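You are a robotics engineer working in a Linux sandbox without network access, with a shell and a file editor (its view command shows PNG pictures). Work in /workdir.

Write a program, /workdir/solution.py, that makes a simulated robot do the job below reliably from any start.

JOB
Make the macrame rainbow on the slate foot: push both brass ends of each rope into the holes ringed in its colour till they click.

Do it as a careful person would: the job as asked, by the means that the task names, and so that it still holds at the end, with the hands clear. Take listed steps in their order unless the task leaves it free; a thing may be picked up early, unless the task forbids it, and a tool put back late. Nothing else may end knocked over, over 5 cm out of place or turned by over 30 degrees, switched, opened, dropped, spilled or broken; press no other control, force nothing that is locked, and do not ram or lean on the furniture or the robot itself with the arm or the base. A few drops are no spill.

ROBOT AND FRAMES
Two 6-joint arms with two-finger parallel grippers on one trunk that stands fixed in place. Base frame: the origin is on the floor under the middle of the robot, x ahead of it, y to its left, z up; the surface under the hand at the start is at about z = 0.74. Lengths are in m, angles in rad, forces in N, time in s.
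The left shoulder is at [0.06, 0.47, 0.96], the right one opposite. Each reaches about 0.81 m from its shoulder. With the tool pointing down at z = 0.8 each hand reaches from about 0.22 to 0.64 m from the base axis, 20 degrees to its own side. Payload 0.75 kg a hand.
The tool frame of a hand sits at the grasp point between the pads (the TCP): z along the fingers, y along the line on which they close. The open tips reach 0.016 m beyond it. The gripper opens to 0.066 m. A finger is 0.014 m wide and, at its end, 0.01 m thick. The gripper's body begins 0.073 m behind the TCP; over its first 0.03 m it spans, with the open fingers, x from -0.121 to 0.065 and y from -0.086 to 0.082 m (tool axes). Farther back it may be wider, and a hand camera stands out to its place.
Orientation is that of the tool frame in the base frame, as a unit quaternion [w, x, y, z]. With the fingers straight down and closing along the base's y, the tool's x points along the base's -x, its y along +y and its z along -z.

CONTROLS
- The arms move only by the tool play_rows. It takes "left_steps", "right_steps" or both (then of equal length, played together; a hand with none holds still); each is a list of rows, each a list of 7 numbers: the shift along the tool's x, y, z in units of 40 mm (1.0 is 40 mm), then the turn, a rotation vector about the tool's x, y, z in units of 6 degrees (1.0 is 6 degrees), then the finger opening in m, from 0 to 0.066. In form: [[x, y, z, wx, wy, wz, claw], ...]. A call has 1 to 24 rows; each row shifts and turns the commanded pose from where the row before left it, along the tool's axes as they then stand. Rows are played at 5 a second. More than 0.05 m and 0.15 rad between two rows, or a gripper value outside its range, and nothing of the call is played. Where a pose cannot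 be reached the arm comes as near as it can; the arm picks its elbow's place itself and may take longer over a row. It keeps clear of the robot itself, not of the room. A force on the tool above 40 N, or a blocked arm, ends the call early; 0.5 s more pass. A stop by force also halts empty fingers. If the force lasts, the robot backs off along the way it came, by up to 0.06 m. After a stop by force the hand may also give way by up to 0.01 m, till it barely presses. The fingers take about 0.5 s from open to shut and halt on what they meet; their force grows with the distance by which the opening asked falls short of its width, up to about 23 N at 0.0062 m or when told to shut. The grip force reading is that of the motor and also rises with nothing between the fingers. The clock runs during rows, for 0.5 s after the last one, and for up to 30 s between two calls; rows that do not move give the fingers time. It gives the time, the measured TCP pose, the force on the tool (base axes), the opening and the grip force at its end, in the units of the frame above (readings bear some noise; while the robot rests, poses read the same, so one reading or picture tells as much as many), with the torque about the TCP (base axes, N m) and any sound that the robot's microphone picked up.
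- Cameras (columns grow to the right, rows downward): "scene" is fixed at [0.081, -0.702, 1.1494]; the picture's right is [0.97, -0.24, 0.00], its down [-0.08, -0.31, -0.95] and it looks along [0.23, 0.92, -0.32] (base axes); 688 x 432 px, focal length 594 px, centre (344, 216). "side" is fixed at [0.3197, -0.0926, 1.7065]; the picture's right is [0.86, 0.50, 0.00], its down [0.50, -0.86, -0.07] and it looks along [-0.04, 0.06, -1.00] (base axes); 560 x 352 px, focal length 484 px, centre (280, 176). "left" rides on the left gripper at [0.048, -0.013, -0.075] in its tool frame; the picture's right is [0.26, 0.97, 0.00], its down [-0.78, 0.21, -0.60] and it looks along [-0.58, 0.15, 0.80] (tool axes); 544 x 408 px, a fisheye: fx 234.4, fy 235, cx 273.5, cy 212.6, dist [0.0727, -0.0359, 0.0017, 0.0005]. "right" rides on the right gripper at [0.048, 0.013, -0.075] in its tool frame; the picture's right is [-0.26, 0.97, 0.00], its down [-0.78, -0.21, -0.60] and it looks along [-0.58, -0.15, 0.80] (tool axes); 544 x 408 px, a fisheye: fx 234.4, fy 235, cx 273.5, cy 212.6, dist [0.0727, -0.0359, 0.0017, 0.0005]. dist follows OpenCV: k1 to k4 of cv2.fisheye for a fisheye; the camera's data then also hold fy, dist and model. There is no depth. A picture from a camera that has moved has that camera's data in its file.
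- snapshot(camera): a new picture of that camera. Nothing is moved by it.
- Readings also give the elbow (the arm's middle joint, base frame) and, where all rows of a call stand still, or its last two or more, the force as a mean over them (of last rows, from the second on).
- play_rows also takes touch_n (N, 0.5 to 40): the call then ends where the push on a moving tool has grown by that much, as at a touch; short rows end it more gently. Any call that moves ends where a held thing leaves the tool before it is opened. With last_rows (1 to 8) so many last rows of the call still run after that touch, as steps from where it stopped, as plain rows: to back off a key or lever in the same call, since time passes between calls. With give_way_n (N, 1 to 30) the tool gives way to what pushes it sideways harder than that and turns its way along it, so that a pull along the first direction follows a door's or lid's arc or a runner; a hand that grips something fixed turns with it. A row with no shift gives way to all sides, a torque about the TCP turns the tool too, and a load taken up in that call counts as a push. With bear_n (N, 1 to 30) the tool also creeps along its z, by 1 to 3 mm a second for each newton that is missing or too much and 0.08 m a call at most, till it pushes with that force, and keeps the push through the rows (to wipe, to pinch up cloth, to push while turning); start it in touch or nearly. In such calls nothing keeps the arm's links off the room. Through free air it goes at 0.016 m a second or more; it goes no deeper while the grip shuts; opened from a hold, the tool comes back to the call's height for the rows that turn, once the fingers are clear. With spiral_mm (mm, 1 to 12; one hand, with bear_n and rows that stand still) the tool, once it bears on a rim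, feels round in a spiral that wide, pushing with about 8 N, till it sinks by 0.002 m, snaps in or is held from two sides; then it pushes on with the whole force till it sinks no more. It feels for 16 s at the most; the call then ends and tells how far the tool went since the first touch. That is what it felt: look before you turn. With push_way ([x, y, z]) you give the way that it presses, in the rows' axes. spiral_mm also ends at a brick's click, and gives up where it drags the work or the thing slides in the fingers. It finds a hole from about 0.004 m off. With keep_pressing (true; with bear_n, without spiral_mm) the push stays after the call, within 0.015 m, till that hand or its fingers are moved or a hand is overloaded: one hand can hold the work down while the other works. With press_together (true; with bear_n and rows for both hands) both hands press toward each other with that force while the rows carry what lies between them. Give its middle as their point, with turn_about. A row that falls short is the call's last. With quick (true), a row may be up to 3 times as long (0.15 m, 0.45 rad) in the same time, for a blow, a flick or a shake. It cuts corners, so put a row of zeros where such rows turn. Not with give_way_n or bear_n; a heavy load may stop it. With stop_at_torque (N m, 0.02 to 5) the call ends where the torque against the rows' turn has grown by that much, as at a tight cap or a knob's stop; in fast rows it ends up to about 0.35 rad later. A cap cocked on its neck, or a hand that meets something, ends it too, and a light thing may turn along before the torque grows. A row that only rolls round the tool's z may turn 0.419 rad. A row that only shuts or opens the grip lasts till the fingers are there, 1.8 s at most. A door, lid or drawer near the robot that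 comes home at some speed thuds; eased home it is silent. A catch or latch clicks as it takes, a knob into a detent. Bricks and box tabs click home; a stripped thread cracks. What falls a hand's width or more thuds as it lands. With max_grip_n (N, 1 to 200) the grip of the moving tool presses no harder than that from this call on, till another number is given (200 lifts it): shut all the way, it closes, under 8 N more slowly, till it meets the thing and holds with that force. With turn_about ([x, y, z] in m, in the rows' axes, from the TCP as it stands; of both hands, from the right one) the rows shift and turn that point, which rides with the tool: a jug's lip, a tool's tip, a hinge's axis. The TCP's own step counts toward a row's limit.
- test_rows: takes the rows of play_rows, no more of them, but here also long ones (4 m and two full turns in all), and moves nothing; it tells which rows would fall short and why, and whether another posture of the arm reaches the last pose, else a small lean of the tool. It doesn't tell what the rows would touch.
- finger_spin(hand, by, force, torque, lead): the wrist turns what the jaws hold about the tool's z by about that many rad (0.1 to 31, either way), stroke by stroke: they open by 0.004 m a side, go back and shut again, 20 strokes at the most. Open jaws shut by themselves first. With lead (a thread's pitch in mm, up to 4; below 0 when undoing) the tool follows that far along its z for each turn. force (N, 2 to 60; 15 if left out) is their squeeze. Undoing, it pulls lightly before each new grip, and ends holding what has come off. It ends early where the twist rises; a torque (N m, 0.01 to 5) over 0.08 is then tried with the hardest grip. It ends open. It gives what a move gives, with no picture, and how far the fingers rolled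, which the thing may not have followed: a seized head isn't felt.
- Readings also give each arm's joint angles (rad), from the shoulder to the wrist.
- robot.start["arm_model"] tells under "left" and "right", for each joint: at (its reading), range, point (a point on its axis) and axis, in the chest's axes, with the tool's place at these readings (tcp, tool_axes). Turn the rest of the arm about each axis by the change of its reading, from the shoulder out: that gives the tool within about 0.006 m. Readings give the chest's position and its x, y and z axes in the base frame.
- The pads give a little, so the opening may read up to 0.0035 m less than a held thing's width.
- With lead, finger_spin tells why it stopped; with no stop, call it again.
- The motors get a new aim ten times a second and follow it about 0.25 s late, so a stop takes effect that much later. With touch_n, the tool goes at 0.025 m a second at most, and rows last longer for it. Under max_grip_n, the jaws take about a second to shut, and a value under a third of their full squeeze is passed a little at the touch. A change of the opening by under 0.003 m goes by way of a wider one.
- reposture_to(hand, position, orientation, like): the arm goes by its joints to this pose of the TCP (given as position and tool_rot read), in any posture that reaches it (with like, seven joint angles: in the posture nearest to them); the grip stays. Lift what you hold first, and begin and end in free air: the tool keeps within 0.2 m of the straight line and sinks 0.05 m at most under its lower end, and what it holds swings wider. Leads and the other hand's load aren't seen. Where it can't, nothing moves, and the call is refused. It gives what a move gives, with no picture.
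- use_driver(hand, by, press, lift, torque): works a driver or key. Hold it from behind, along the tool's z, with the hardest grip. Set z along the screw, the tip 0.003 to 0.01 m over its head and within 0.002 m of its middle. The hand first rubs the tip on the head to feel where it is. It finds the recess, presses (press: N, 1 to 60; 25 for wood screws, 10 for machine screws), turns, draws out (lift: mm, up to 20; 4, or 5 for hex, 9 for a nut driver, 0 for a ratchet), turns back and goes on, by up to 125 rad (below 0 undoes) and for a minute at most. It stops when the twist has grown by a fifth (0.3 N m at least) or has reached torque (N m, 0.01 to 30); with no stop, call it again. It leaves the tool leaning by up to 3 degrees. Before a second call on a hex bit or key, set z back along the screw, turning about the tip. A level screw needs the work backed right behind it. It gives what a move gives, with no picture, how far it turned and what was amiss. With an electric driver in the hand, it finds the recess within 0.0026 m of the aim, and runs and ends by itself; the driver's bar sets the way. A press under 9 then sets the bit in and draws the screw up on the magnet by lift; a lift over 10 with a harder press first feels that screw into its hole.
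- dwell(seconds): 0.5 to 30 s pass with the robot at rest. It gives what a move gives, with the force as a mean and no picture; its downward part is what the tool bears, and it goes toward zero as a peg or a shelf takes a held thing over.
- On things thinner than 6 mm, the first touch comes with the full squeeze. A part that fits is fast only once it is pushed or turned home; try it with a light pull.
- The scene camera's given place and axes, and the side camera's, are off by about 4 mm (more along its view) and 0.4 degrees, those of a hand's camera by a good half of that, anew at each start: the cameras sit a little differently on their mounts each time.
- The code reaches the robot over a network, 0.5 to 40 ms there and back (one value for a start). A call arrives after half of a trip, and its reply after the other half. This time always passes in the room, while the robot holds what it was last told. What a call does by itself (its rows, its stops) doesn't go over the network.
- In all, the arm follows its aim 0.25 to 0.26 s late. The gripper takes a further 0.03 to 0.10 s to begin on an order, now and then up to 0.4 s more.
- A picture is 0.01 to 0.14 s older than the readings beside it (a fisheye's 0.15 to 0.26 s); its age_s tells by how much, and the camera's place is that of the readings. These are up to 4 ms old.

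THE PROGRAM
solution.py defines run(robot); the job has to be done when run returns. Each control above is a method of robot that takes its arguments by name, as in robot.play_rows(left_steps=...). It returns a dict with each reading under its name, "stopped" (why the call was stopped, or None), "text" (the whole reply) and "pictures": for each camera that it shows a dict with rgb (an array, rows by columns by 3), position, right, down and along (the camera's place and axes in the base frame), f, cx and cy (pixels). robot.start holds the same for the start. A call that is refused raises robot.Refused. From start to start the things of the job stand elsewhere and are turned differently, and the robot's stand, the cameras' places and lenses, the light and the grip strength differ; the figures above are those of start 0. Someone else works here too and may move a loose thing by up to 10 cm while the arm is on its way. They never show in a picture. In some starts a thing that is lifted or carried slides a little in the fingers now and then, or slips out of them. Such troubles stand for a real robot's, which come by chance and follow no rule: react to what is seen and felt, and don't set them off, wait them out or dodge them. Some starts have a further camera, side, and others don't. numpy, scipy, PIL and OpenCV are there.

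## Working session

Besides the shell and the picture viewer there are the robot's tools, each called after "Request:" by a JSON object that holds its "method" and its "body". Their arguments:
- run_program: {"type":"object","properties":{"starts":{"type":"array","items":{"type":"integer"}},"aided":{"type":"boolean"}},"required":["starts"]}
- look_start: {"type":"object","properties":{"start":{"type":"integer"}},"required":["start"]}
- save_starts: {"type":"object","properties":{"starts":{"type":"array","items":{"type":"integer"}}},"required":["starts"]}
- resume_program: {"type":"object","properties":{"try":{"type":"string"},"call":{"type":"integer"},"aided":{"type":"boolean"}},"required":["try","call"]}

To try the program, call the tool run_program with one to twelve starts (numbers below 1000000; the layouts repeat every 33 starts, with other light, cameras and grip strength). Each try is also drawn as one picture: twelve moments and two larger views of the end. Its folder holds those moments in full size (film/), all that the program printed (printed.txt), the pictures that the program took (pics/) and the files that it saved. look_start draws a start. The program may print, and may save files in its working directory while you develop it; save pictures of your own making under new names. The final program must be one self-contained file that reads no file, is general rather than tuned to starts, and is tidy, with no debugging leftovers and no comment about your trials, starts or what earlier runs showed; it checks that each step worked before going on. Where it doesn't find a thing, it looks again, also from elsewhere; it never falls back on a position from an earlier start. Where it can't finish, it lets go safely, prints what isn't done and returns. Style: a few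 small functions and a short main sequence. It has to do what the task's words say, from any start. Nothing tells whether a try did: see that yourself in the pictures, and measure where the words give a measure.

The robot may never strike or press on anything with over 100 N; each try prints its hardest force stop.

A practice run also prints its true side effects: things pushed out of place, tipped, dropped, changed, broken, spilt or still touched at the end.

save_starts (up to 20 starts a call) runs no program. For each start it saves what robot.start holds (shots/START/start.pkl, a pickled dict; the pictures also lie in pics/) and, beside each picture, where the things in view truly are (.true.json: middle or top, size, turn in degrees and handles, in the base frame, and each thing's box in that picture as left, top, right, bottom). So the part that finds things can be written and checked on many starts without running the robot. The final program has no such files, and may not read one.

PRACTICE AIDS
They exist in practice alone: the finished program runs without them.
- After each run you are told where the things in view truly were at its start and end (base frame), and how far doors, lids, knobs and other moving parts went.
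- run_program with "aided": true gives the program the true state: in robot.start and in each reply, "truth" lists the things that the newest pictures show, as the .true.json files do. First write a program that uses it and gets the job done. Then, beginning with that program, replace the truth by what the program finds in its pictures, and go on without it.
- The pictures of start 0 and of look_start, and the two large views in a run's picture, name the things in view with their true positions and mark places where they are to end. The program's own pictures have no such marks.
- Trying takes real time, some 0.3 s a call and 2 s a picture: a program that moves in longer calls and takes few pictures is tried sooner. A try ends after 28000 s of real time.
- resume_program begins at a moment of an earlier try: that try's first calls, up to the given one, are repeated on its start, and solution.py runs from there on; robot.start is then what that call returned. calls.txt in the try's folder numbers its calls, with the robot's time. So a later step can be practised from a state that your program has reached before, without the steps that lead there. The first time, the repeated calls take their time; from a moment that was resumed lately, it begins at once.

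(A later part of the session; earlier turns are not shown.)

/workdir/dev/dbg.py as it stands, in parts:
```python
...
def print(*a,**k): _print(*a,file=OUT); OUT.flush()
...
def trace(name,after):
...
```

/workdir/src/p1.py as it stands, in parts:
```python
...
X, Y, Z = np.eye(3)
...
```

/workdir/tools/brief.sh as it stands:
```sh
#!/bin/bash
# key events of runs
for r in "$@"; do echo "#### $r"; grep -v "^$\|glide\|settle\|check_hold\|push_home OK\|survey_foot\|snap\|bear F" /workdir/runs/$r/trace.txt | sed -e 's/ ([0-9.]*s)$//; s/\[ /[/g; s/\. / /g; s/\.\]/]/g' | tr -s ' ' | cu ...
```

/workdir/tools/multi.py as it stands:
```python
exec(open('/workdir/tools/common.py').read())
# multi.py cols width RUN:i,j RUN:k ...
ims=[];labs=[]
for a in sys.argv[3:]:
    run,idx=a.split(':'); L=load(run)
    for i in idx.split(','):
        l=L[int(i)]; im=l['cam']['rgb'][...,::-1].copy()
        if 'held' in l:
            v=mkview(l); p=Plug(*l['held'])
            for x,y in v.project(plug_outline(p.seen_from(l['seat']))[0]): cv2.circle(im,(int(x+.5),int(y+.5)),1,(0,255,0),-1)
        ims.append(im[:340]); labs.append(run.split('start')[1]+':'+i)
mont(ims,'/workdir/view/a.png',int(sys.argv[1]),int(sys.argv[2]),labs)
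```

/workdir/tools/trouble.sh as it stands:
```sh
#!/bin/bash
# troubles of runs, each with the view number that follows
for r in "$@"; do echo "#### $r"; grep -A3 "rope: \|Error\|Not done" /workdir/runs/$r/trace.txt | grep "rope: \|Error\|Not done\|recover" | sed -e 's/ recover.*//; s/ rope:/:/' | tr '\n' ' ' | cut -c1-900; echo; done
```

Request:
{"method": "run_program", "body": {"starts": [603,605,606,607,608,609,610,619], "aided": true}}

```text
start 603: the program ran to its end; ended at 759 s after 634 calls; force stops 0; side effects: none; picture: runs/061_start603/film.png
truly, at the start (base frame, m): blue rope middle [0.382, -0.044, 0.747]; blue rope brass end middle [0.394, 0.019, 0.748], turned 158.0 degrees; blue rope brass end middle [0.428, -0.001, 0.748], turned 150.0 degrees; yellow rope middle [0.324, -0.044, 0.751]; yellow rope brass end middle [0.311, 0.037, 0.748], turned -160.0 degrees; yellow rope brass end middle [0.35, 0.038, 0.748], turned -166.0 degrees; red rope middle [0.244, -0.105, 0.747]; red rope brass end middle [0.221, -0.002, 0.748], turned 3.0 degrees; red rope brass end middle [0.261, 0.0, 0.748], turned -179.0 degrees; rainbow picture card middle [0.529, 0.144, 0.803], turned -85.0 degrees; slate rainbow foot middle [0.525, -0.122, 0.756], turned -91.0 degrees; white cord middle [0.616, -0.238, 0.741]; maroon cord middle [0.616, 0.048, 0.741]
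truly, at the end (base frame, m): blue rope middle [0.523, -0.122, 0.838]; blue rope brass end middle [0.522, -0.158, 0.778], turned -3.0 degrees; blue rope brass end middle [0.523, -0.087, 0.778], turned -2.0 degrees; yellow rope middle [0.519, -0.127, 0.857]; yellow rope brass end middle [0.522, -0.186, 0.778], turned -1.0 degrees; yellow rope brass end middle [0.524, -0.059, 0.778], turned 7.0 degrees; red rope middle [0.532, -0.122, 0.877]; red rope brass end middle [0.522, -0.214, 0.778], turned 30.0 degrees; red rope brass end middle [0.524, -0.031, 0.779], turned 5.0 degrees; slate rainbow foot middle [0.523, -0.123, 0.756], turned -91.0 degrees; white cord middle [0.616, -0.238, 0.741]
SEATED {'red': {1, -1}, 'yellow': {1, -1}, 'blue': {1, -1}}

start 605: the program ran to its end; ended at 891 s after 748 calls; force stops 0; side effects: none; picture: runs/061_start605/film.png
truly, at the start (base frame, m): blue rope middle [0.368, -0.187, 0.747]; blue rope brass end middle [0.407, -0.137, 0.748], turned -16.0 degrees; blue rope brass end middle [0.369, -0.123, 0.748], turned -22.0 degrees; yellow rope middle [0.343, -0.065, 0.747]; yellow rope brass end middle [0.353, 0.019, 0.748], turned -20.0 degrees; yellow rope brass end middle [0.391, 0.006, 0.748], turned -20.0 degrees; red rope middle [0.275, -0.155, 0.747]; red rope brass end middle [0.244, -0.054, 0.748], turned 8.0 degrees; red rope brass end middle [0.283, -0.05, 0.748], turned -174.0 degrees; rainbow picture card middle [0.514, 0.127, 0.803], turned -81.0 degrees; slate rainbow foot middle [0.506, -0.17, 0.756], turned -110.0 degrees; maroon cord middle [0.616, -0.002, 0.741]; white cord middle [0.616, -0.288, 0.741]
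truly, at the end (base frame, m): blue rope middle [0.503, -0.17, 0.838]; blue rope brass end middle [0.516, -0.137, 0.778], turned 165.0 degrees; blue rope brass end middle [0.492, -0.203, 0.778], turned 159.0 degrees; yellow rope middle [0.506, -0.172, 0.858]; yellow rope brass end middle [0.482, -0.23, 0.778], turned -12.0 degrees; yellow rope brass end middle [0.526, -0.11, 0.778], turned -13.0 degrees; red rope middle [0.514, -0.173, 0.877]; red rope brass end middle [0.472, -0.256, 0.778], turned 10.0 degrees; red rope brass end middle [0.536, -0.084, 0.778], turned -20.0 degrees; slate rainbow foot middle [0.504, -0.17, 0.756], turned -110.0 degrees
SEATED {'red': {1, -1}, 'yellow': {1, -1}, 'blue': {1, -1}}

start 606: the program ran to its end; ended at 1050 s after 882 calls; force stops 0; side effects: none; picture: runs/061_start606/film.png
truly, at the start (base frame, m): blue rope middle [0.368, -0.184, 0.747]; blue rope brass end middle [0.337, -0.129, 0.748], turned 10.0 degrees; blue rope brass end middle [0.376, -0.121, 0.748], turned -167.0 degrees; yellow rope middle [0.339, -0.016, 0.747]; yellow rope brass end middle [0.294, 0.055, 0.748], turned 4.0 degrees; yellow rope brass end middle [0.331, 0.068, 0.748], turned -158.0 degrees; red rope middle [0.271, -0.068, 0.747]; red rope brass end middle [0.213, 0.019, 0.748], turned 25.0 degrees; red rope brass end middle [0.249, 0.035, 0.748], turned -157.0 degrees; rainbow picture card middle [0.445, 0.134, 0.803], turned -100.0 degrees; slate rainbow foot middle [0.467, -0.13, 0.756], turned -98.0 degrees; maroon cord middle [0.616, 0.048, 0.741]; white cord middle [0.616, -0.238, 0.741]
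truly, at the end (base frame, m): blue rope middle [0.462, -0.133, 0.838]; blue rope brass end middle [0.457, -0.167, 0.779], turned 9.0 degrees; blue rope brass end middle [0.468, -0.097, 0.778], turned 39.0 degrees; yellow rope middle [0.465, -0.132, 0.858]; yellow rope brass end middle [0.452, -0.195, 0.779], turned -2.0 degrees; yellow rope brass end middle [0.473, -0.07, 0.778], turned -5.0 degrees; red rope middle [0.472, -0.133, 0.877]; red rope brass end middle [0.447, -0.222, 0.779], turned 26.0 degrees; red rope brass end middle [0.477, -0.042, 0.778], turned 1.0 degrees; slate rainbow foot middle [0.462, -0.132, 0.756], turned -99.0 degrees; white cord middle [0.616, -0.238, 0.741]
SEATED {'red': {1, -1}, 'yellow': {1, -1}, 'blue': {1, -1}}

start 607: the program ran to its end; ended at 1040 s after 850 calls; force stops 0; side effects: none; picture: runs/061_start607/film.png
truly, at the start (base frame, m): blue rope middle [0.382, -0.002, 0.747]; blue rope brass end middle [0.338, 0.044, 0.748], turned 24.0 degrees; blue rope brass end middle [0.374, 0.061, 0.748], turned -154.0 degrees; yellow rope middle [0.291, -0.096, 0.747]; yellow rope brass end middle [0.284, -0.012, 0.748], turned -18.0 degrees; yellow rope brass end middle [0.323, -0.017, 0.748], turned 175.0 degrees; red rope middle [0.198, -0.035, 0.747]; red rope brass end middle [0.217, 0.069, 0.748], turned -19.0 degrees; red rope brass end middle [0.254, 0.054, 0.748], turned 158.0 degrees; slate rainbow foot middle [0.46, -0.059, 0.756], turned -84.0 degrees; rainbow picture card middle [0.464, 0.206, 0.803], turned -94.0 degrees; white cord middle [0.616, -0.238, 0.741]
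truly, at the end (base frame, m): blue rope middle [0.459, -0.059, 0.838]; blue rope brass end middle [0.462, -0.095, 0.778], turned 4.0 degrees; blue rope brass end middle [0.455, -0.024, 0.778], turned 13.0 degrees; yellow rope middle [0.459, -0.059, 0.858]; yellow rope brass end middle [0.464, -0.122, 0.778], turned 11.0 degrees; yellow rope brass end middle [0.452, 0.004, 0.779], turned 18.0 degrees; red rope middle [0.464, -0.058, 0.877]; red rope brass end middle [0.467, -0.15, 0.779], turned 15.0 degrees; red rope brass end middle [0.45, 0.032, 0.778], turned -3.0 degrees; slate rainbow foot middle [0.458, -0.059, 0.756], turned -85.0 degrees; white cord middle [0.616, -0.238, 0.741]; rainbow picture card middle [0.464, 0.206, 0.803], turned -94.0 degrees
SEATED {'red': {1, -1}, 'yellow': {1, -1}, 'blue': {1, -1}}

start 608: the program ran to its end; ended at 884 s after 725 calls; force stops 0; side effects: none; picture: runs/061_start608/film.png
truly, at the start (base frame, m): blue rope middle [0.414, -0.094, 0.747]; blue rope brass end middle [0.367, -0.051, 0.748], turned 28.0 degrees; blue rope brass end middle [0.402, -0.032, 0.748], turned -150.0 degrees; yellow rope middle [0.269, -0.061, 0.747]; yellow rope brass end middle [0.276, 0.023, 0.748], turned -29.0 degrees; yellow rope brass end middle [0.314, 0.01, 0.748], turned 163.0 degrees; red rope middle [0.251, -0.22, 0.747]; red rope brass end middle [0.19, -0.135, 0.748], turned 27.0 degrees; red rope brass end middle [0.226, -0.118, 0.748], turned -156.0 degrees; rainbow picture card middle [0.406, 0.171, 0.803], turned -102.0 degrees; slate rainbow foot middle [0.49, -0.135, 0.756], turned -88.0 degrees; maroon cord middle [0.616, 0.048, 0.741]; white cord middle [0.616, -0.238, 0.741]
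truly, at the end (base frame, m): blue rope middle [0.485, -0.139, 0.838]; blue rope brass end middle [0.486, -0.173, 0.778], turned 1.0 degrees; blue rope brass end middle [0.483, -0.102, 0.778], turned 0.0 degrees; yellow rope middle [0.486, -0.137, 0.858]; yellow rope brass end middle [0.487, -0.201, 0.778], turned 2.0 degrees; yellow rope brass end middle [0.482, -0.074, 0.778], turned 9.0 degrees; red rope middle [0.495, -0.136, 0.877]; red rope brass end middle [0.488, -0.229, 0.778], turned 35.0 degrees; red rope brass end middle [0.481, -0.046, 0.779], turned 6.0 degrees; slate rainbow foot middle [0.484, -0.138, 0.756], turned -88.0 degrees; white cord middle [0.616, -0.238, 0.741]; rainbow picture card middle [0.406, 0.171, 0.803], turned -102.0 degrees
SEATED {'red': {1, -1}, 'yellow': {1, -1}, 'blue': {1, -1}}

start 609: the program ran to its end; ended at 946 s after 775 calls; force stops 0; side effects: none; picture: runs/061_start609/film.png
truly, at the start (base frame, m): blue rope middle [0.319, -0.036, 0.747]; blue rope brass end middle [0.335, 0.026, 0.748], turned -127.0 degrees; blue rope brass end middle [0.369, 0.004, 0.748], turned 148.0 degrees; yellow rope middle [0.364, -0.129, 0.76]; yellow rope brass end middle [0.385, -0.202, 0.749], turned -34.0 degrees; yellow rope brass end middle [0.426, -0.184, 0.749], turned -20.0 degrees; red rope middle [0.278, -0.047, 0.758]; red rope brass end middle [0.193, 0.016, 0.748], turned 38.0 degrees; red rope brass end middle [0.223, 0.044, 0.749], turned -4.0 degrees; rainbow picture card middle [0.506, 0.149, 0.803], turned -87.0 degrees; slate rainbow foot middle [0.493, -0.115, 0.756], turned -78.0 degrees; maroon cord middle [0.616, 0.048, 0.741]; white cord middle [0.616, -0.238, 0.741]
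truly, at the end (base frame, m): blue rope middle [0.489, -0.119, 0.838]; blue rope brass end middle [0.496, -0.152, 0.778], turned -22.0 degrees; blue rope brass end middle [0.48, -0.083, 0.779], turned -10.0 degrees; yellow rope middle [0.496, -0.11, 0.854]; yellow rope brass end middle [0.473, -0.056, 0.779], turned -166.0 degrees; yellow rope brass end middle [0.502, -0.18, 0.778], turned -164.0 degrees; red rope middle [0.507, -0.112, 0.873]; red rope brass end middle [0.509, -0.207, 0.778], turned 44.0 degrees; red rope brass end middle [0.467, -0.028, 0.778], turned 18.0 degrees; slate rainbow foot middle [0.488, -0.118, 0.756], turned -77.0 degrees; white cord middle [0.616, -0.238, 0.741]; rainbow picture card middle [0.506, 0.149, 0.803], turned -87.0 degrees
SEATED {'red': {1, -1}, 'yellow': {1, -1}, 'blue': {1, -1}}

start 610: the program ran to its end; ended at 972 s after 779 calls; force stops 0; side effects: none; picture: runs/061_start610/film.png
truly, at the start (base frame, m): blue rope middle [0.325, -0.173, 0.747]; blue rope brass end middle [0.345, -0.113, 0.748], turned -38.0 degrees; blue rope brass end middle [0.377, -0.136, 0.748], turned 145.0 degrees; yellow rope middle [0.321, -0.066, 0.747]; yellow rope brass end middle [0.347, 0.014, 0.748], turned -41.0 degrees; yellow rope brass end middle [0.381, -0.006, 0.748], turned 152.0 degrees; red rope middle [0.15, -0.105, 0.743]; red rope brass end middle [0.194, -0.01, 0.748], turned -113.0 degrees; red rope brass end middle [0.227, -0.033, 0.748], turned 144.0 degrees; rainbow picture card middle [0.475, 0.197, 0.803], turned -84.0 degrees; slate rainbow foot middle [0.5, -0.063, 0.756], turned -76.0 degrees; white cord middle [0.616, -0.238, 0.741]; maroon cord middle [0.616, 0.048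, 0.741]
truly, at the end (base frame, m): blue rope middle [0.496, -0.066, 0.838]; blue rope brass end middle [0.504, -0.1, 0.778], turned 16.0 degrees; blue rope brass end middle [0.486, -0.031, 0.778], turned 16.0 degrees; yellow rope middle [0.497, -0.065, 0.858]; yellow rope brass end middle [0.511, -0.127, 0.778], turned 17.0 degrees; yellow rope brass end middle [0.479, -0.004, 0.778], turned 22.0 degrees; red rope middle [0.508, -0.061, 0.876]; red rope brass end middle [0.519, -0.154, 0.779], turned 46.0 degrees; red rope brass end middle [0.472, 0.023, 0.779], turned 1.0 degrees; white cord middle [0.616, -0.238, 0.741]; slate rainbow foot middle [0.495, -0.066, 0.756], turned -75.0 degrees; rainbow picture card middle [0.475, 0.197, 0.803], turned -84.0 degrees
SEATED {'red': {1, -1}, 'yellow': {1, -1}, 'blue': {1, -1}}

start 619: the program ran to its end; ended at 1196 s after 1005 calls; force stops 0; side effects: none; picture: runs/061_start619/film.png
truly, at the start (base frame, m): blue rope middle [0.341, -0.115, 0.756]; blue rope brass end middle [0.355, -0.051, 0.756], turned -178.0 degrees; blue rope brass end middle [0.4, -0.084, 0.748], turned -168.0 degrees; yellow rope middle [0.339, -0.045, 0.747]; yellow rope brass end middle [0.296, 0.03, 0.748], turned 75.0 degrees; yellow rope brass end middle [0.335, 0.04, 0.748], turned -163.0 degrees; red rope middle [0.265, -0.102, 0.747]; red rope brass end middle [0.201, -0.02, 0.748], turned 32.0 degrees; red rope brass end middle [0.236, 0.0, 0.748], turned -151.0 degrees; slate rainbow foot middle [0.504, -0.158, 0.756], turned -68.0 degrees; rainbow picture card middle [0.478, 0.145, 0.803], turned -103.0 degrees; white cord middle [0.616, -0.288, 0.741]; maroon cord middle [0.616, -0.002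, 0.741]
truly, at the end (base frame, m): blue rope middle [0.517, -0.145, 0.831]; blue rope brass end middle [0.547, -0.147, 0.768], turned 58.0 degrees; blue rope brass end middle [0.487, -0.127, 0.778], turned 57.0 degrees; yellow rope middle [0.502, -0.158, 0.858]; yellow rope brass end middle [0.526, -0.218, 0.778], turned 19.0 degrees; yellow rope brass end middle [0.477, -0.101, 0.778], turned 24.0 degrees; red rope middle [0.513, -0.157, 0.876]; red rope brass end middle [0.536, -0.244, 0.778], turned 57.0 degrees; red rope brass end middle [0.466, -0.075, 0.778], turned 22.0 degrees; slate rainbow foot middle [0.501, -0.16, 0.756], turned -67.0 degrees; white cord middle [0.616, -0.288, 0.741]; maroon cord middle [0.616, -0.002, 0.741]; rainbow picture card middle [0.478, 0.145, 0.803], turned -103.0 degrees
SEATED {'red': {1, -1}, 'yellow': {1, -1}, 'blue': {1}}
```

```bash
cd /workdir; tools/trouble.sh $(cd runs; ls -d 061_*); tools/brief.sh 061_start619 | cut -c1-170 | grep -v "refine_plug\|sidestep" | sed -n '/loose_ends blue/,$p' | head -120
```

```text
#### 061_start603
red: the pin sticks in its hole [205 251s v35] yellow: the pin sticks in its hole [304 365s v54] yellow: the pin sticks in its hole [379 456s v67] blue: the pin sticks in its hole [599 719s v105] 

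#### 061_start605
red: the pin sticks in its hole [220 264s v39] yellow: the pin sticks in its hole [326 384s v58] yellow: something is in the fingers' way [382 452s v66] yellow: the pin sticks in its hole [464 552s v79] blue: the pin sticks in its hole [710 849s v118] 

#### 061_start606
red: the pin sticks in its hole [199 240s v36] yellow: the pin sticks in its hole [300 356s v55] yellow: the pin sticks in its hole [375 447s v67] blue: the pin did not go home blue: the pin sticks in its hole [767 916s v133] blue: the pin sticks in its hole [844 1006s v145] 

#### 061_start607
red: the pin sticks in its hole [240 301s v41] yellow: the pin sticks in its hole [350 431s v62] yellow: something is in the fingers' way [403 495s v70] yellow: the arm fell short: stopped (right hand): the held thing left the tool; the commanded pose is now the measured one [439 536s v77] yellow: the pin sticks in its hole [517 636s v89] blue: the pin sticks in its hole [815 1003s v138] 

#### 061_start608
red: the pin sticks in its hole [242 301s v43] yellow: the pin sticks in its hole [346 423s v62] yellow: the pin sticks in its hole [428 524s v76] blue: the pin sticks in its hole [691 847s v122] 

#### 061_start609
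red: the pin sticks in its hole [272 339s v49] yellow: the pin sticks in its hole [378 466s v68] yellow: the pin sticks in its hole [409 503s v71] yellow: the pin sticks in its hole [487 597s v83] blue: the plug slipped out of the fingers [654 807s v110] blue: the pin sticks in its hole [738 908s v123] 

#### 061_start610
red: the pin sticks in its hole [317 415s v53] yellow: the pin sticks in its hole [426 546s v72] yellow: the pin sticks in its hole [512 651s v85] blue: the pin sticks in its hole [738 927s v122] 

#### 061_start619
red: the pin sticks in its hole [215 262s v35] yellow: the pin sticks in its hole [401 491s v69] yellow: the pin sticks in its hole [479 588s v81] blue: the plug slipped out of the fingers [683 840s v112] blue: the fingers closed on nothing, or on the wrong thing [758 934s v123] blue: no loose end can be gripped [779 956s v127] blue: no loose end can be gripped [795 971s v131] blue: no loose end can be gripped [810 987s v135] blue: no loose end can be gripped [829 1007s v139] blue: no loose end can be gripped [845 1022s v143] blue: no loose end can be gripped [860 1038s v147] blue: no loose end can be gripped [879 1058s v151] blue: no loose end can be gripped [895 1073s v155] blue: no loose end can be gripped [910 1089s v159] blue: no loose end can be gripped [929 1109s v163] blue: the fingers closed on nothing, or on the wrong thing [968 1157s v171] blue: no loose end can be gripped [98

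[293 345s v52] loose_ends blue 0.74@[395 -84 750][0.5 0.9 -0.1]
[303 356s v54] loose_ends blue 0.83@[394 -84 750][0.5 0.9 -0.1]
[303 356s v54] plan_drag cost 0.09 at [327 -150 748] (foot [-160 72 -24]) ax [-0.8 0.61 0 ] z [0.03 0.04 -1 ] op 0.029 y-0.0 wrist 1 shift [ -0 -140 8] n3
[319 394s v54] drag_clear done
[339 411s v60] loose_ends yellow 0.91@[296 25 748][-0.1 1 -0 ] 0.87@[338 35 749][-0.1 1 -0 ]
[339 411s v60] plan_grasp cost 0.27 at [338 35 749] (foot [-80 239 -23]) ax [-0.13 0.99 -0.02] z [-0.09 0.45 -0.89] op 0.029 y-0.0 wrist 1
[339 411s v60] bends_left False
[358 437s v63] pick_up held [3 -0 13.7] ang 60 fit 0.50 w 0.0143
[374 456s v65] carry_first heading -0 side 1
[392 480s v68] enter_hole probe -1.5 depth 3.9 tip [1 63.5 -3.9]
[395 484s v68] short press False 0.008920903124306823
yellow rope: the pin sticks in its hole
[401 491s v69] recover opening 0.066
[425 520s v72] press True depth 13.6
[431 530s v72] press_again OK
[431 530s v72] inspect {'red': {1, -1}, 'yellow': {1}, 'blue': set()}
[443 542s v75] loose_ends yellow 0.84@[453 -161 766][-0.3 0.1 -0.9]
[443 542s v75] plan_grasp cost 1.49 at [453 -161 766] (foot [-47 15 -6]) ax [-0.33 0.07 -0.94] z [0.61 0.41 -0.68] op 0.021 y3.5 wrist -1
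[455 558s v78] pick_up held [1.6 -0 10.5] ang 57 fit 0.38 w 0.0145
[460 562s v78] carry_second heading -4
[470 576s v80] enter_hole probe -1.5 depth 4.5 tip [ 0.1 -64.3 -4.5]
[473 580s v80] short press False 0.008411711095460461
yellow rope: the pin sticks in its hole
[479 588s v81] recover opening 0.066
[502 614s v84] press True depth 14.2
[508 624s v84] press_again OK
[508 624s v84] inspect {'red': {1, -1}, 'yellow': {1, -1}, 'blue': set()}
[514 629s v86] inspect {'red': {1, -1}, 'yellow': {1, -1}, 'blue': set()}
[537 650s v92] loose_ends blue 0.73@[414 -256 750][0.8 0.6 -0.1]
[543 655s v94] loose_ends blue 0.79@[413 -256 750][0.8 0.6 -0.1]
[543 655s v94] plan_grasp cost 0.20 at [413 -256 750] (foot [-120 -58 -22]) ax [0.81 0.58 -0.08] z [0.2 0.41 -0.89] op 0.021 y3.5 wrist 1
[543 655s v94] bends_left False
[560 679s v97] pick_up held [5.1 -0 15.3] ang 61 fit 0.56 w 0.0142
[576 698s v99] carry_first heading 0 side 1
[589 715s v101] enter_hole probe -8.0 depth -0.2 tip [-4.9 37.1 0.2]
[593 719s v102] withdraw depth -9.3
[605 737s v103] enter_hole probe -8.0 depth -0.2 tip [-4.1 37.1 0.2]
[609 742s v104] withdraw depth -9.1
[629 770s v106] enter_hole probe -8.0 depth -0.2 tip [-3.9 36.4 0.2]
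[633 774s v107] withdraw depth -8.8
[643 788s v108] enter_hole probe -8.0 depth 0.1 tip [-5 35.8 -0.1]
[649 795s v108] press False depth 0.6
[654 799s v110] withdraw depth -8.1
[669 821s v112] enter_hole probe -2.5 depth 4.9 tip [-1.6 35.5 -4.9]
 [677 831.6 play_rows] {'stopped': 'stopped in row 4 (right hand): the held thing left the tool; the commanded pose is now the measured one', 'stopped in row 4 (right han
[678 832s v112] press False depth 24.3
blue rope: the plug slipped out of the fingers
[683 840s v112] recover opening 0.066
[707 867s v115] press True depth 10.0
[713 876s v115] press_again OK
[713 876s v115] inspect {'red': {1, -1}, 'yellow': {1, -1}, 'blue': {1}}
[729 892s v119] loose_ends blue 0.72@[509 -160 800][0 0.1 -1 ]
[738 902s v121] loose_ends blue 0.76@[508 -160 801][0.1 0 -1 ]
[738 902s v121] plan_grasp cost 0.34 at [508 -160 801] (foot [6 -6 29]) ax [0.07 0.04 -1 ] z [0.75 0.53 -0.4 ] op 0.021 y-3.5 wrist -1
blue rope: the fingers closed on nothing, or on the wrong thing
[758 934s v123] recover opening 0.066
[779 956s v127] loose_ends blue 
[779 956s v127] plan_grasp none
[779 956s v127] plan_rehang none
blue rope: no loose end can be gripped
[779 956s v127] recover opening 0.066
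[795 971s v131] loose_ends blue 
[795 971s v131] plan_grasp none
[795 971s v131] plan_rehang none
blue rope: no loose end can be gripped
[795 971s v131] recover opening 0.066
[810 987s v135] loose_ends blue 
[810 987s v135] plan_grasp none
[810 987s v135] plan_rehang none
blue rope: no loose end can be gripped
[810 987s v135] recover opening 0.066
[829 1007s v139] loose_ends blue 
[829 1007s v139] plan_grasp none
[829 1007s v139] plan_rehang none
blue rope: no loose end can be gripped
[829 1007s v139] recover opening 0.066
[845 1022s v143] loose_ends blue 
[845 1022s v143] plan_grasp none
[845 1022s v143] plan_rehang none
blue rope: no loose end can be gripped
[845 1022s v143] recover opening 0.066
[860 1038s v147] loose_ends blue 
[860 1038s v147] plan_grasp none
[860 1038s v147] plan_rehang none
blue rope: no loose end can be gripped
[860 1038s v147] recover opening 0.066
[879 1058s v151] loose_ends blue 
[879 1058s v151] plan_grasp none
[879 1058s v151] plan_rehang none
blue rope: no loose end can be gripped
[879 1058s v151] recover opening 0.066
[895 1073s v155] loose_ends blue 
[895 1073s v155] plan_grasp none
[895 1073s v155] plan_rehang none
blue rope: no loose end can be gripped
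[895 1073s v155] recover opening 0.066
[910 1089s v159] loose_ends blue 
[910 1089s v159] plan_grasp none
[910 1089s v159] plan_rehang none
blue rope: no loose end can be gripped
[910 1089s v159] recover opening 0.066
[929 1109s v163] loose_ends blue 
[929 1109s v163] plan_grasp none
[929 1109s v163] plan_rehang none
blue rope: no loose end can be gripped
[929 1109s v163] recover opening 0.066
[945 1125s v167] loose_ends blue 0.32@[522 -136 790][0.9 -0.1 -0.3]
[951 1130s v169] loose_ends blue 0.31@[522 -135 791][0.9 -0.1 -0.3]
[951 1130s v169] plan_grasp cost 2.98 at [522 -135 791] (foot [28 12 19]) ax [0.94 -0.12 -0.32] z [0.65 0.59 -0.48] op 0.021 y-3.5 wrist -1
blue rope: the fingers closed on nothing, or on the wrong thing
[968 1157s v171] recover opening 0.066
[983 1170s v175] loose_ends blue 
[983 1170s v175] plan_grasp none
[983 1170s v175] plan_rehang none
blue rope: no loose end can be gripped
[983 1170s v175] recover opening 0.066
[1002 1190s v179] loose_ends blue 
[1002 1190s v179] plan_grasp none
[1002 1190s v179] plan_rehang none
blue rope: no loose end can be gripped
```

```bash
cd /workdir; sed -n '/v121\] plan_grasp/,/v123\] recover/p' runs/061_start619/trace.txt | cut -c1-190; python tools/multi.py 4 480 061_start619:113,115,116,117,118,119,120,121,122,123,124,125,126,127,128,129
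```

```text
[738 902s v121] plan_grasp cost 0.34 at [ 508. -160.  801.] (foot [ 6. -6. 29.]) ax [ 0.07  0.04 -1.  ] z [ 0.75  0.53 -0.4 ] op 0.021 y-3.5 wrist -1 (1.6s)
[745 914s v122] refine_plug moved [ 0.9 -0.2 -0.6] score 0.85 close 0.89 (0.1s)
[746 917s v122]      settle miss [-1.   0.6 -0.7] [-0.2 -0.  -0.4] F [-5. -2.  4.]
[747 917s v123] sidestep 0.2 score 0.93 (0.0s)
[750 921s v123]      settle miss [-0.5 -0.4 -0.5] [ 0.1  0.3 -0.2] F [-1. -1. -6.]
[751 924s v123]      glide miss [-1.2  0.6 -0.1] [-0.  -0.1  0.4] F [-6. -3.  4.]
blue rope: the fingers closed on nothing, or on the wrong thing
[756 930s v123]      glide miss [-1.1  1.3 -0.9] [-0.2  0.5 -0.1] F [ 5.  4. -6.]
[757 932s v123]      glide miss [0.5 0.1 2.9] [-0.1 -0.5 -0.1] F [ 4.  4. -6.]
[758 934s v123] recover opening 0.066 (5.1s)
```

View /workdir/view/a.png

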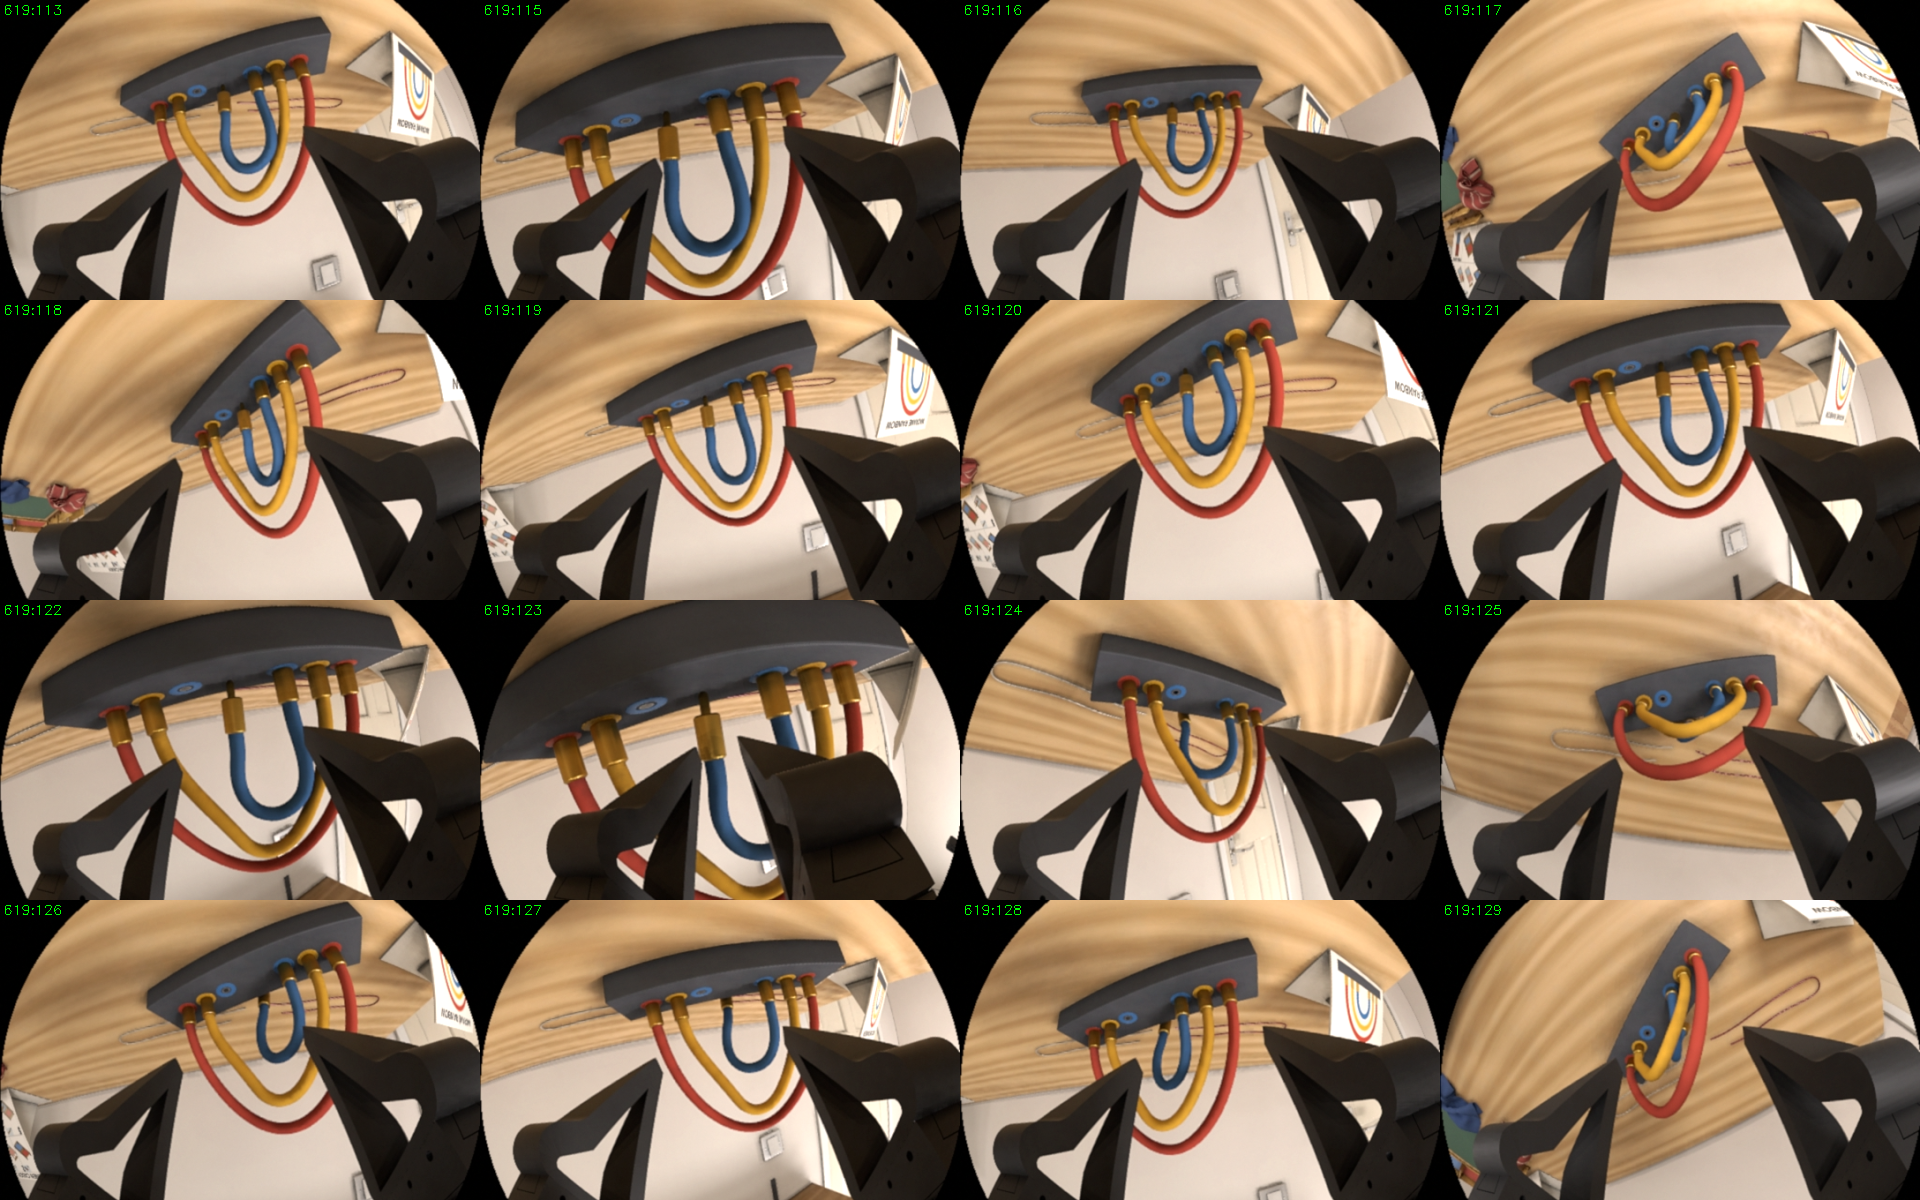

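```bash
cd /workdir; cat > tools/second.py <<'E'
import re,glob,sys,collections
import numpy as np
S=collections.defaultdict(collections.Counter); Z=collections.defaultdict(list)
for f in sorted(glob.glob('/workdir/runs/0*/trace.txt')):
    if int(f.split('/')[3][:3])<int(sys.argv[1]): continue
    last=None
    for line in open(f):
        m=re.search(r'loose_ends (\w+)',line)
        if m: colour=m[1]
        m=re.search(r'(plan_drag|plan_rehang|plan_grasp) cost ([\d.]+).*foot \[(.*?)\].* op ([\d.]+)',line)
        if m:
            p=np.array(m[3].split(),float)
            last=(m[1],colour,'top' if p[0]>-30 and p[2]>20 and m[1]=='plan_grasp' else 'front',m[4]) if p[2]>-17 else None
        elif last and ('drag_clear done' in line or 'pick_up held' in line):
            S[last]['ok']+=1
            if 'pick_up' in line: Z[last].append(float(re.search(r'held \[(.*?)\]',line)[1].split()[2]))
            last=None
        elif last and 'rope: ' in line: S[last][line.split('rope: ')[1][:22]+' '+f.split('/')[3].replace('_start','_')]+=1; last=None
for k in sorted(S): print(k,dict(S[k]),np.percentile(Z[k],[10,50,90]).round(1) if Z[k] else '')
E
python tools/second.py 33
```

```text
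('plan_drag', 'red', 'front', '0.021') {'the fingers closed on  033_49': 1} 
('plan_grasp', 'blue', 'front', '0.020') {'ok': 3} [12.6 13.2 13.6]
('plan_grasp', 'blue', 'front', '0.021') {'ok': 34, 'the fingers closed on  061_619': 1} [12.1 13.6 15.1]
('plan_grasp', 'blue', 'front', '0.029') {'ok': 37} [10.9 12.5 14.8]
('plan_grasp', 'blue', 'top', '0.020') {'ok': 4} [12.  13.3 13.7]
('plan_grasp', 'blue', 'top', '0.021') {'ok': 14, 'the fingers closed on  058_241': 1, 'the fingers closed on  061_619': 1} [11.5 12.3 14.4]
('plan_grasp', 'blue', 'top', '0.029') {'ok': 8} [11.8 12.6 12.9]
('plan_grasp', 'red', 'front', '0.020') {'ok': 1} [14.8 14.8 14.8]
('plan_grasp', 'red', 'front', '0.021') {'ok': 53, 'the plug is hidden, or 033_15': 1, 'the plug is hidden, or 033_34': 1, 'the fingers closed on  054_257': 1, 'the fingers closed on  057_26': 1, 'the fingers closed on  057_323': 1, 'the plug is hidden, or 060_595': 1, 'the plug is hidden, or 060_602': 2, 'the plug is hidden, or 060_622': 1} [10.5 12.6 14.8]
('plan_grasp', 'red', 'front', '0.029') {'ok': 68, 'the plug is hidden, or 036_100': 1, 'the plug is hidden, or 057_455': 1, 'the fingers closed on  060_589': 1} [10.6 12.8 15.3]
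('plan_grasp', 'red', 'top', '0.021') {'the fingers closed on  060_589': 1} 
('plan_grasp', 'yellow', 'front', '0.020') {'ok': 1} [13.4 13.4 13.4]
('plan_grasp', 'yellow', 'front', '0.021') {'ok': 58, 'the grip is too shallo 035_68': 1, 'something is in the fi 035_68': 1, 'something is in the fi 035_77': 1, 'something is in the fi 036_101': 1, 'something is in the fi 036_102': 1, 'the grip is too shallo 058_275': 1, 'the grip is too shallo 060_594': 1, 'something is in the fi 061_605': 1, 'something is in the fi 061_607': 1} [10.5 12.4 15.4]
('plan_grasp', 'yellow', 'front', '0.029') {'ok': 34, 'something is in the fi 033_36': 1, 'something is in the fi 034_33': 1, 'the grip is too shallo 036_70': 1} [10.9 12.6 14.6]
('plan_grasp', 'yellow', 'top', '0.020') {'ok': 1} [13.2 13.2 13.2]
('plan_grasp', 'yellow', 'top', '0.021') {'ok': 9, 'the grip is too shallo 033_43': 1, 'the grip is too shallo 034_33': 1, 'something is in the fi 034_33': 1, 'the fingers closed on  034_33': 1} [10.6 11.6 13.3]
('plan_grasp', 'yellow', 'top', '0.029') {'ok': 3} [11.2 11.2 12. ]
('plan_rehang', 'yellow', 'front', '0.021') {'the fingers closed on  033_5': 1, 'ok': 8, 'the fingers closed on  034_33': 2, 'the fingers closed on  034_46': 1, 'the fingers closed on  035_68': 1, 'the fingers closed on  054_248': 1, 'the fingers closed on  060_637': 1} 
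('plan_rehang', 'yellow', 'front', '0.029') {'ok': 12} 
```

```bash
cd /workdir && cp -r src src_bak_061 && ls && wc -l src/*.py && cat mk.sh
```

```text
__pycache__
dev
final_037.py
jam.sh
jam2.sh
jam3.sh
mk.sh
pics
rs.sh
runs
shots
solution.py
src
src_bak_024
src_bak_028
src_bak_029
src_bak_030
src_bak_031
src_bak_032
src_bak_033
src_bak_035
src_bak_036
src_bak_053
src_bak_058
src_bak_059
src_bak_061
start0
tools
view
  388 src/p1.py
  178 src/p2.py
  437 src/p3.py
  630 src/p4.py
 1633 total
#!/bin/bash
# usage: mk.sh True|False [extra python line]
cd /workdir; (cat src/p?.py; echo; echo "AIDED=$1"; cat dev/dbg.py; echo "$2") > solution.py; python -m py_compile solution.py && echo built
```

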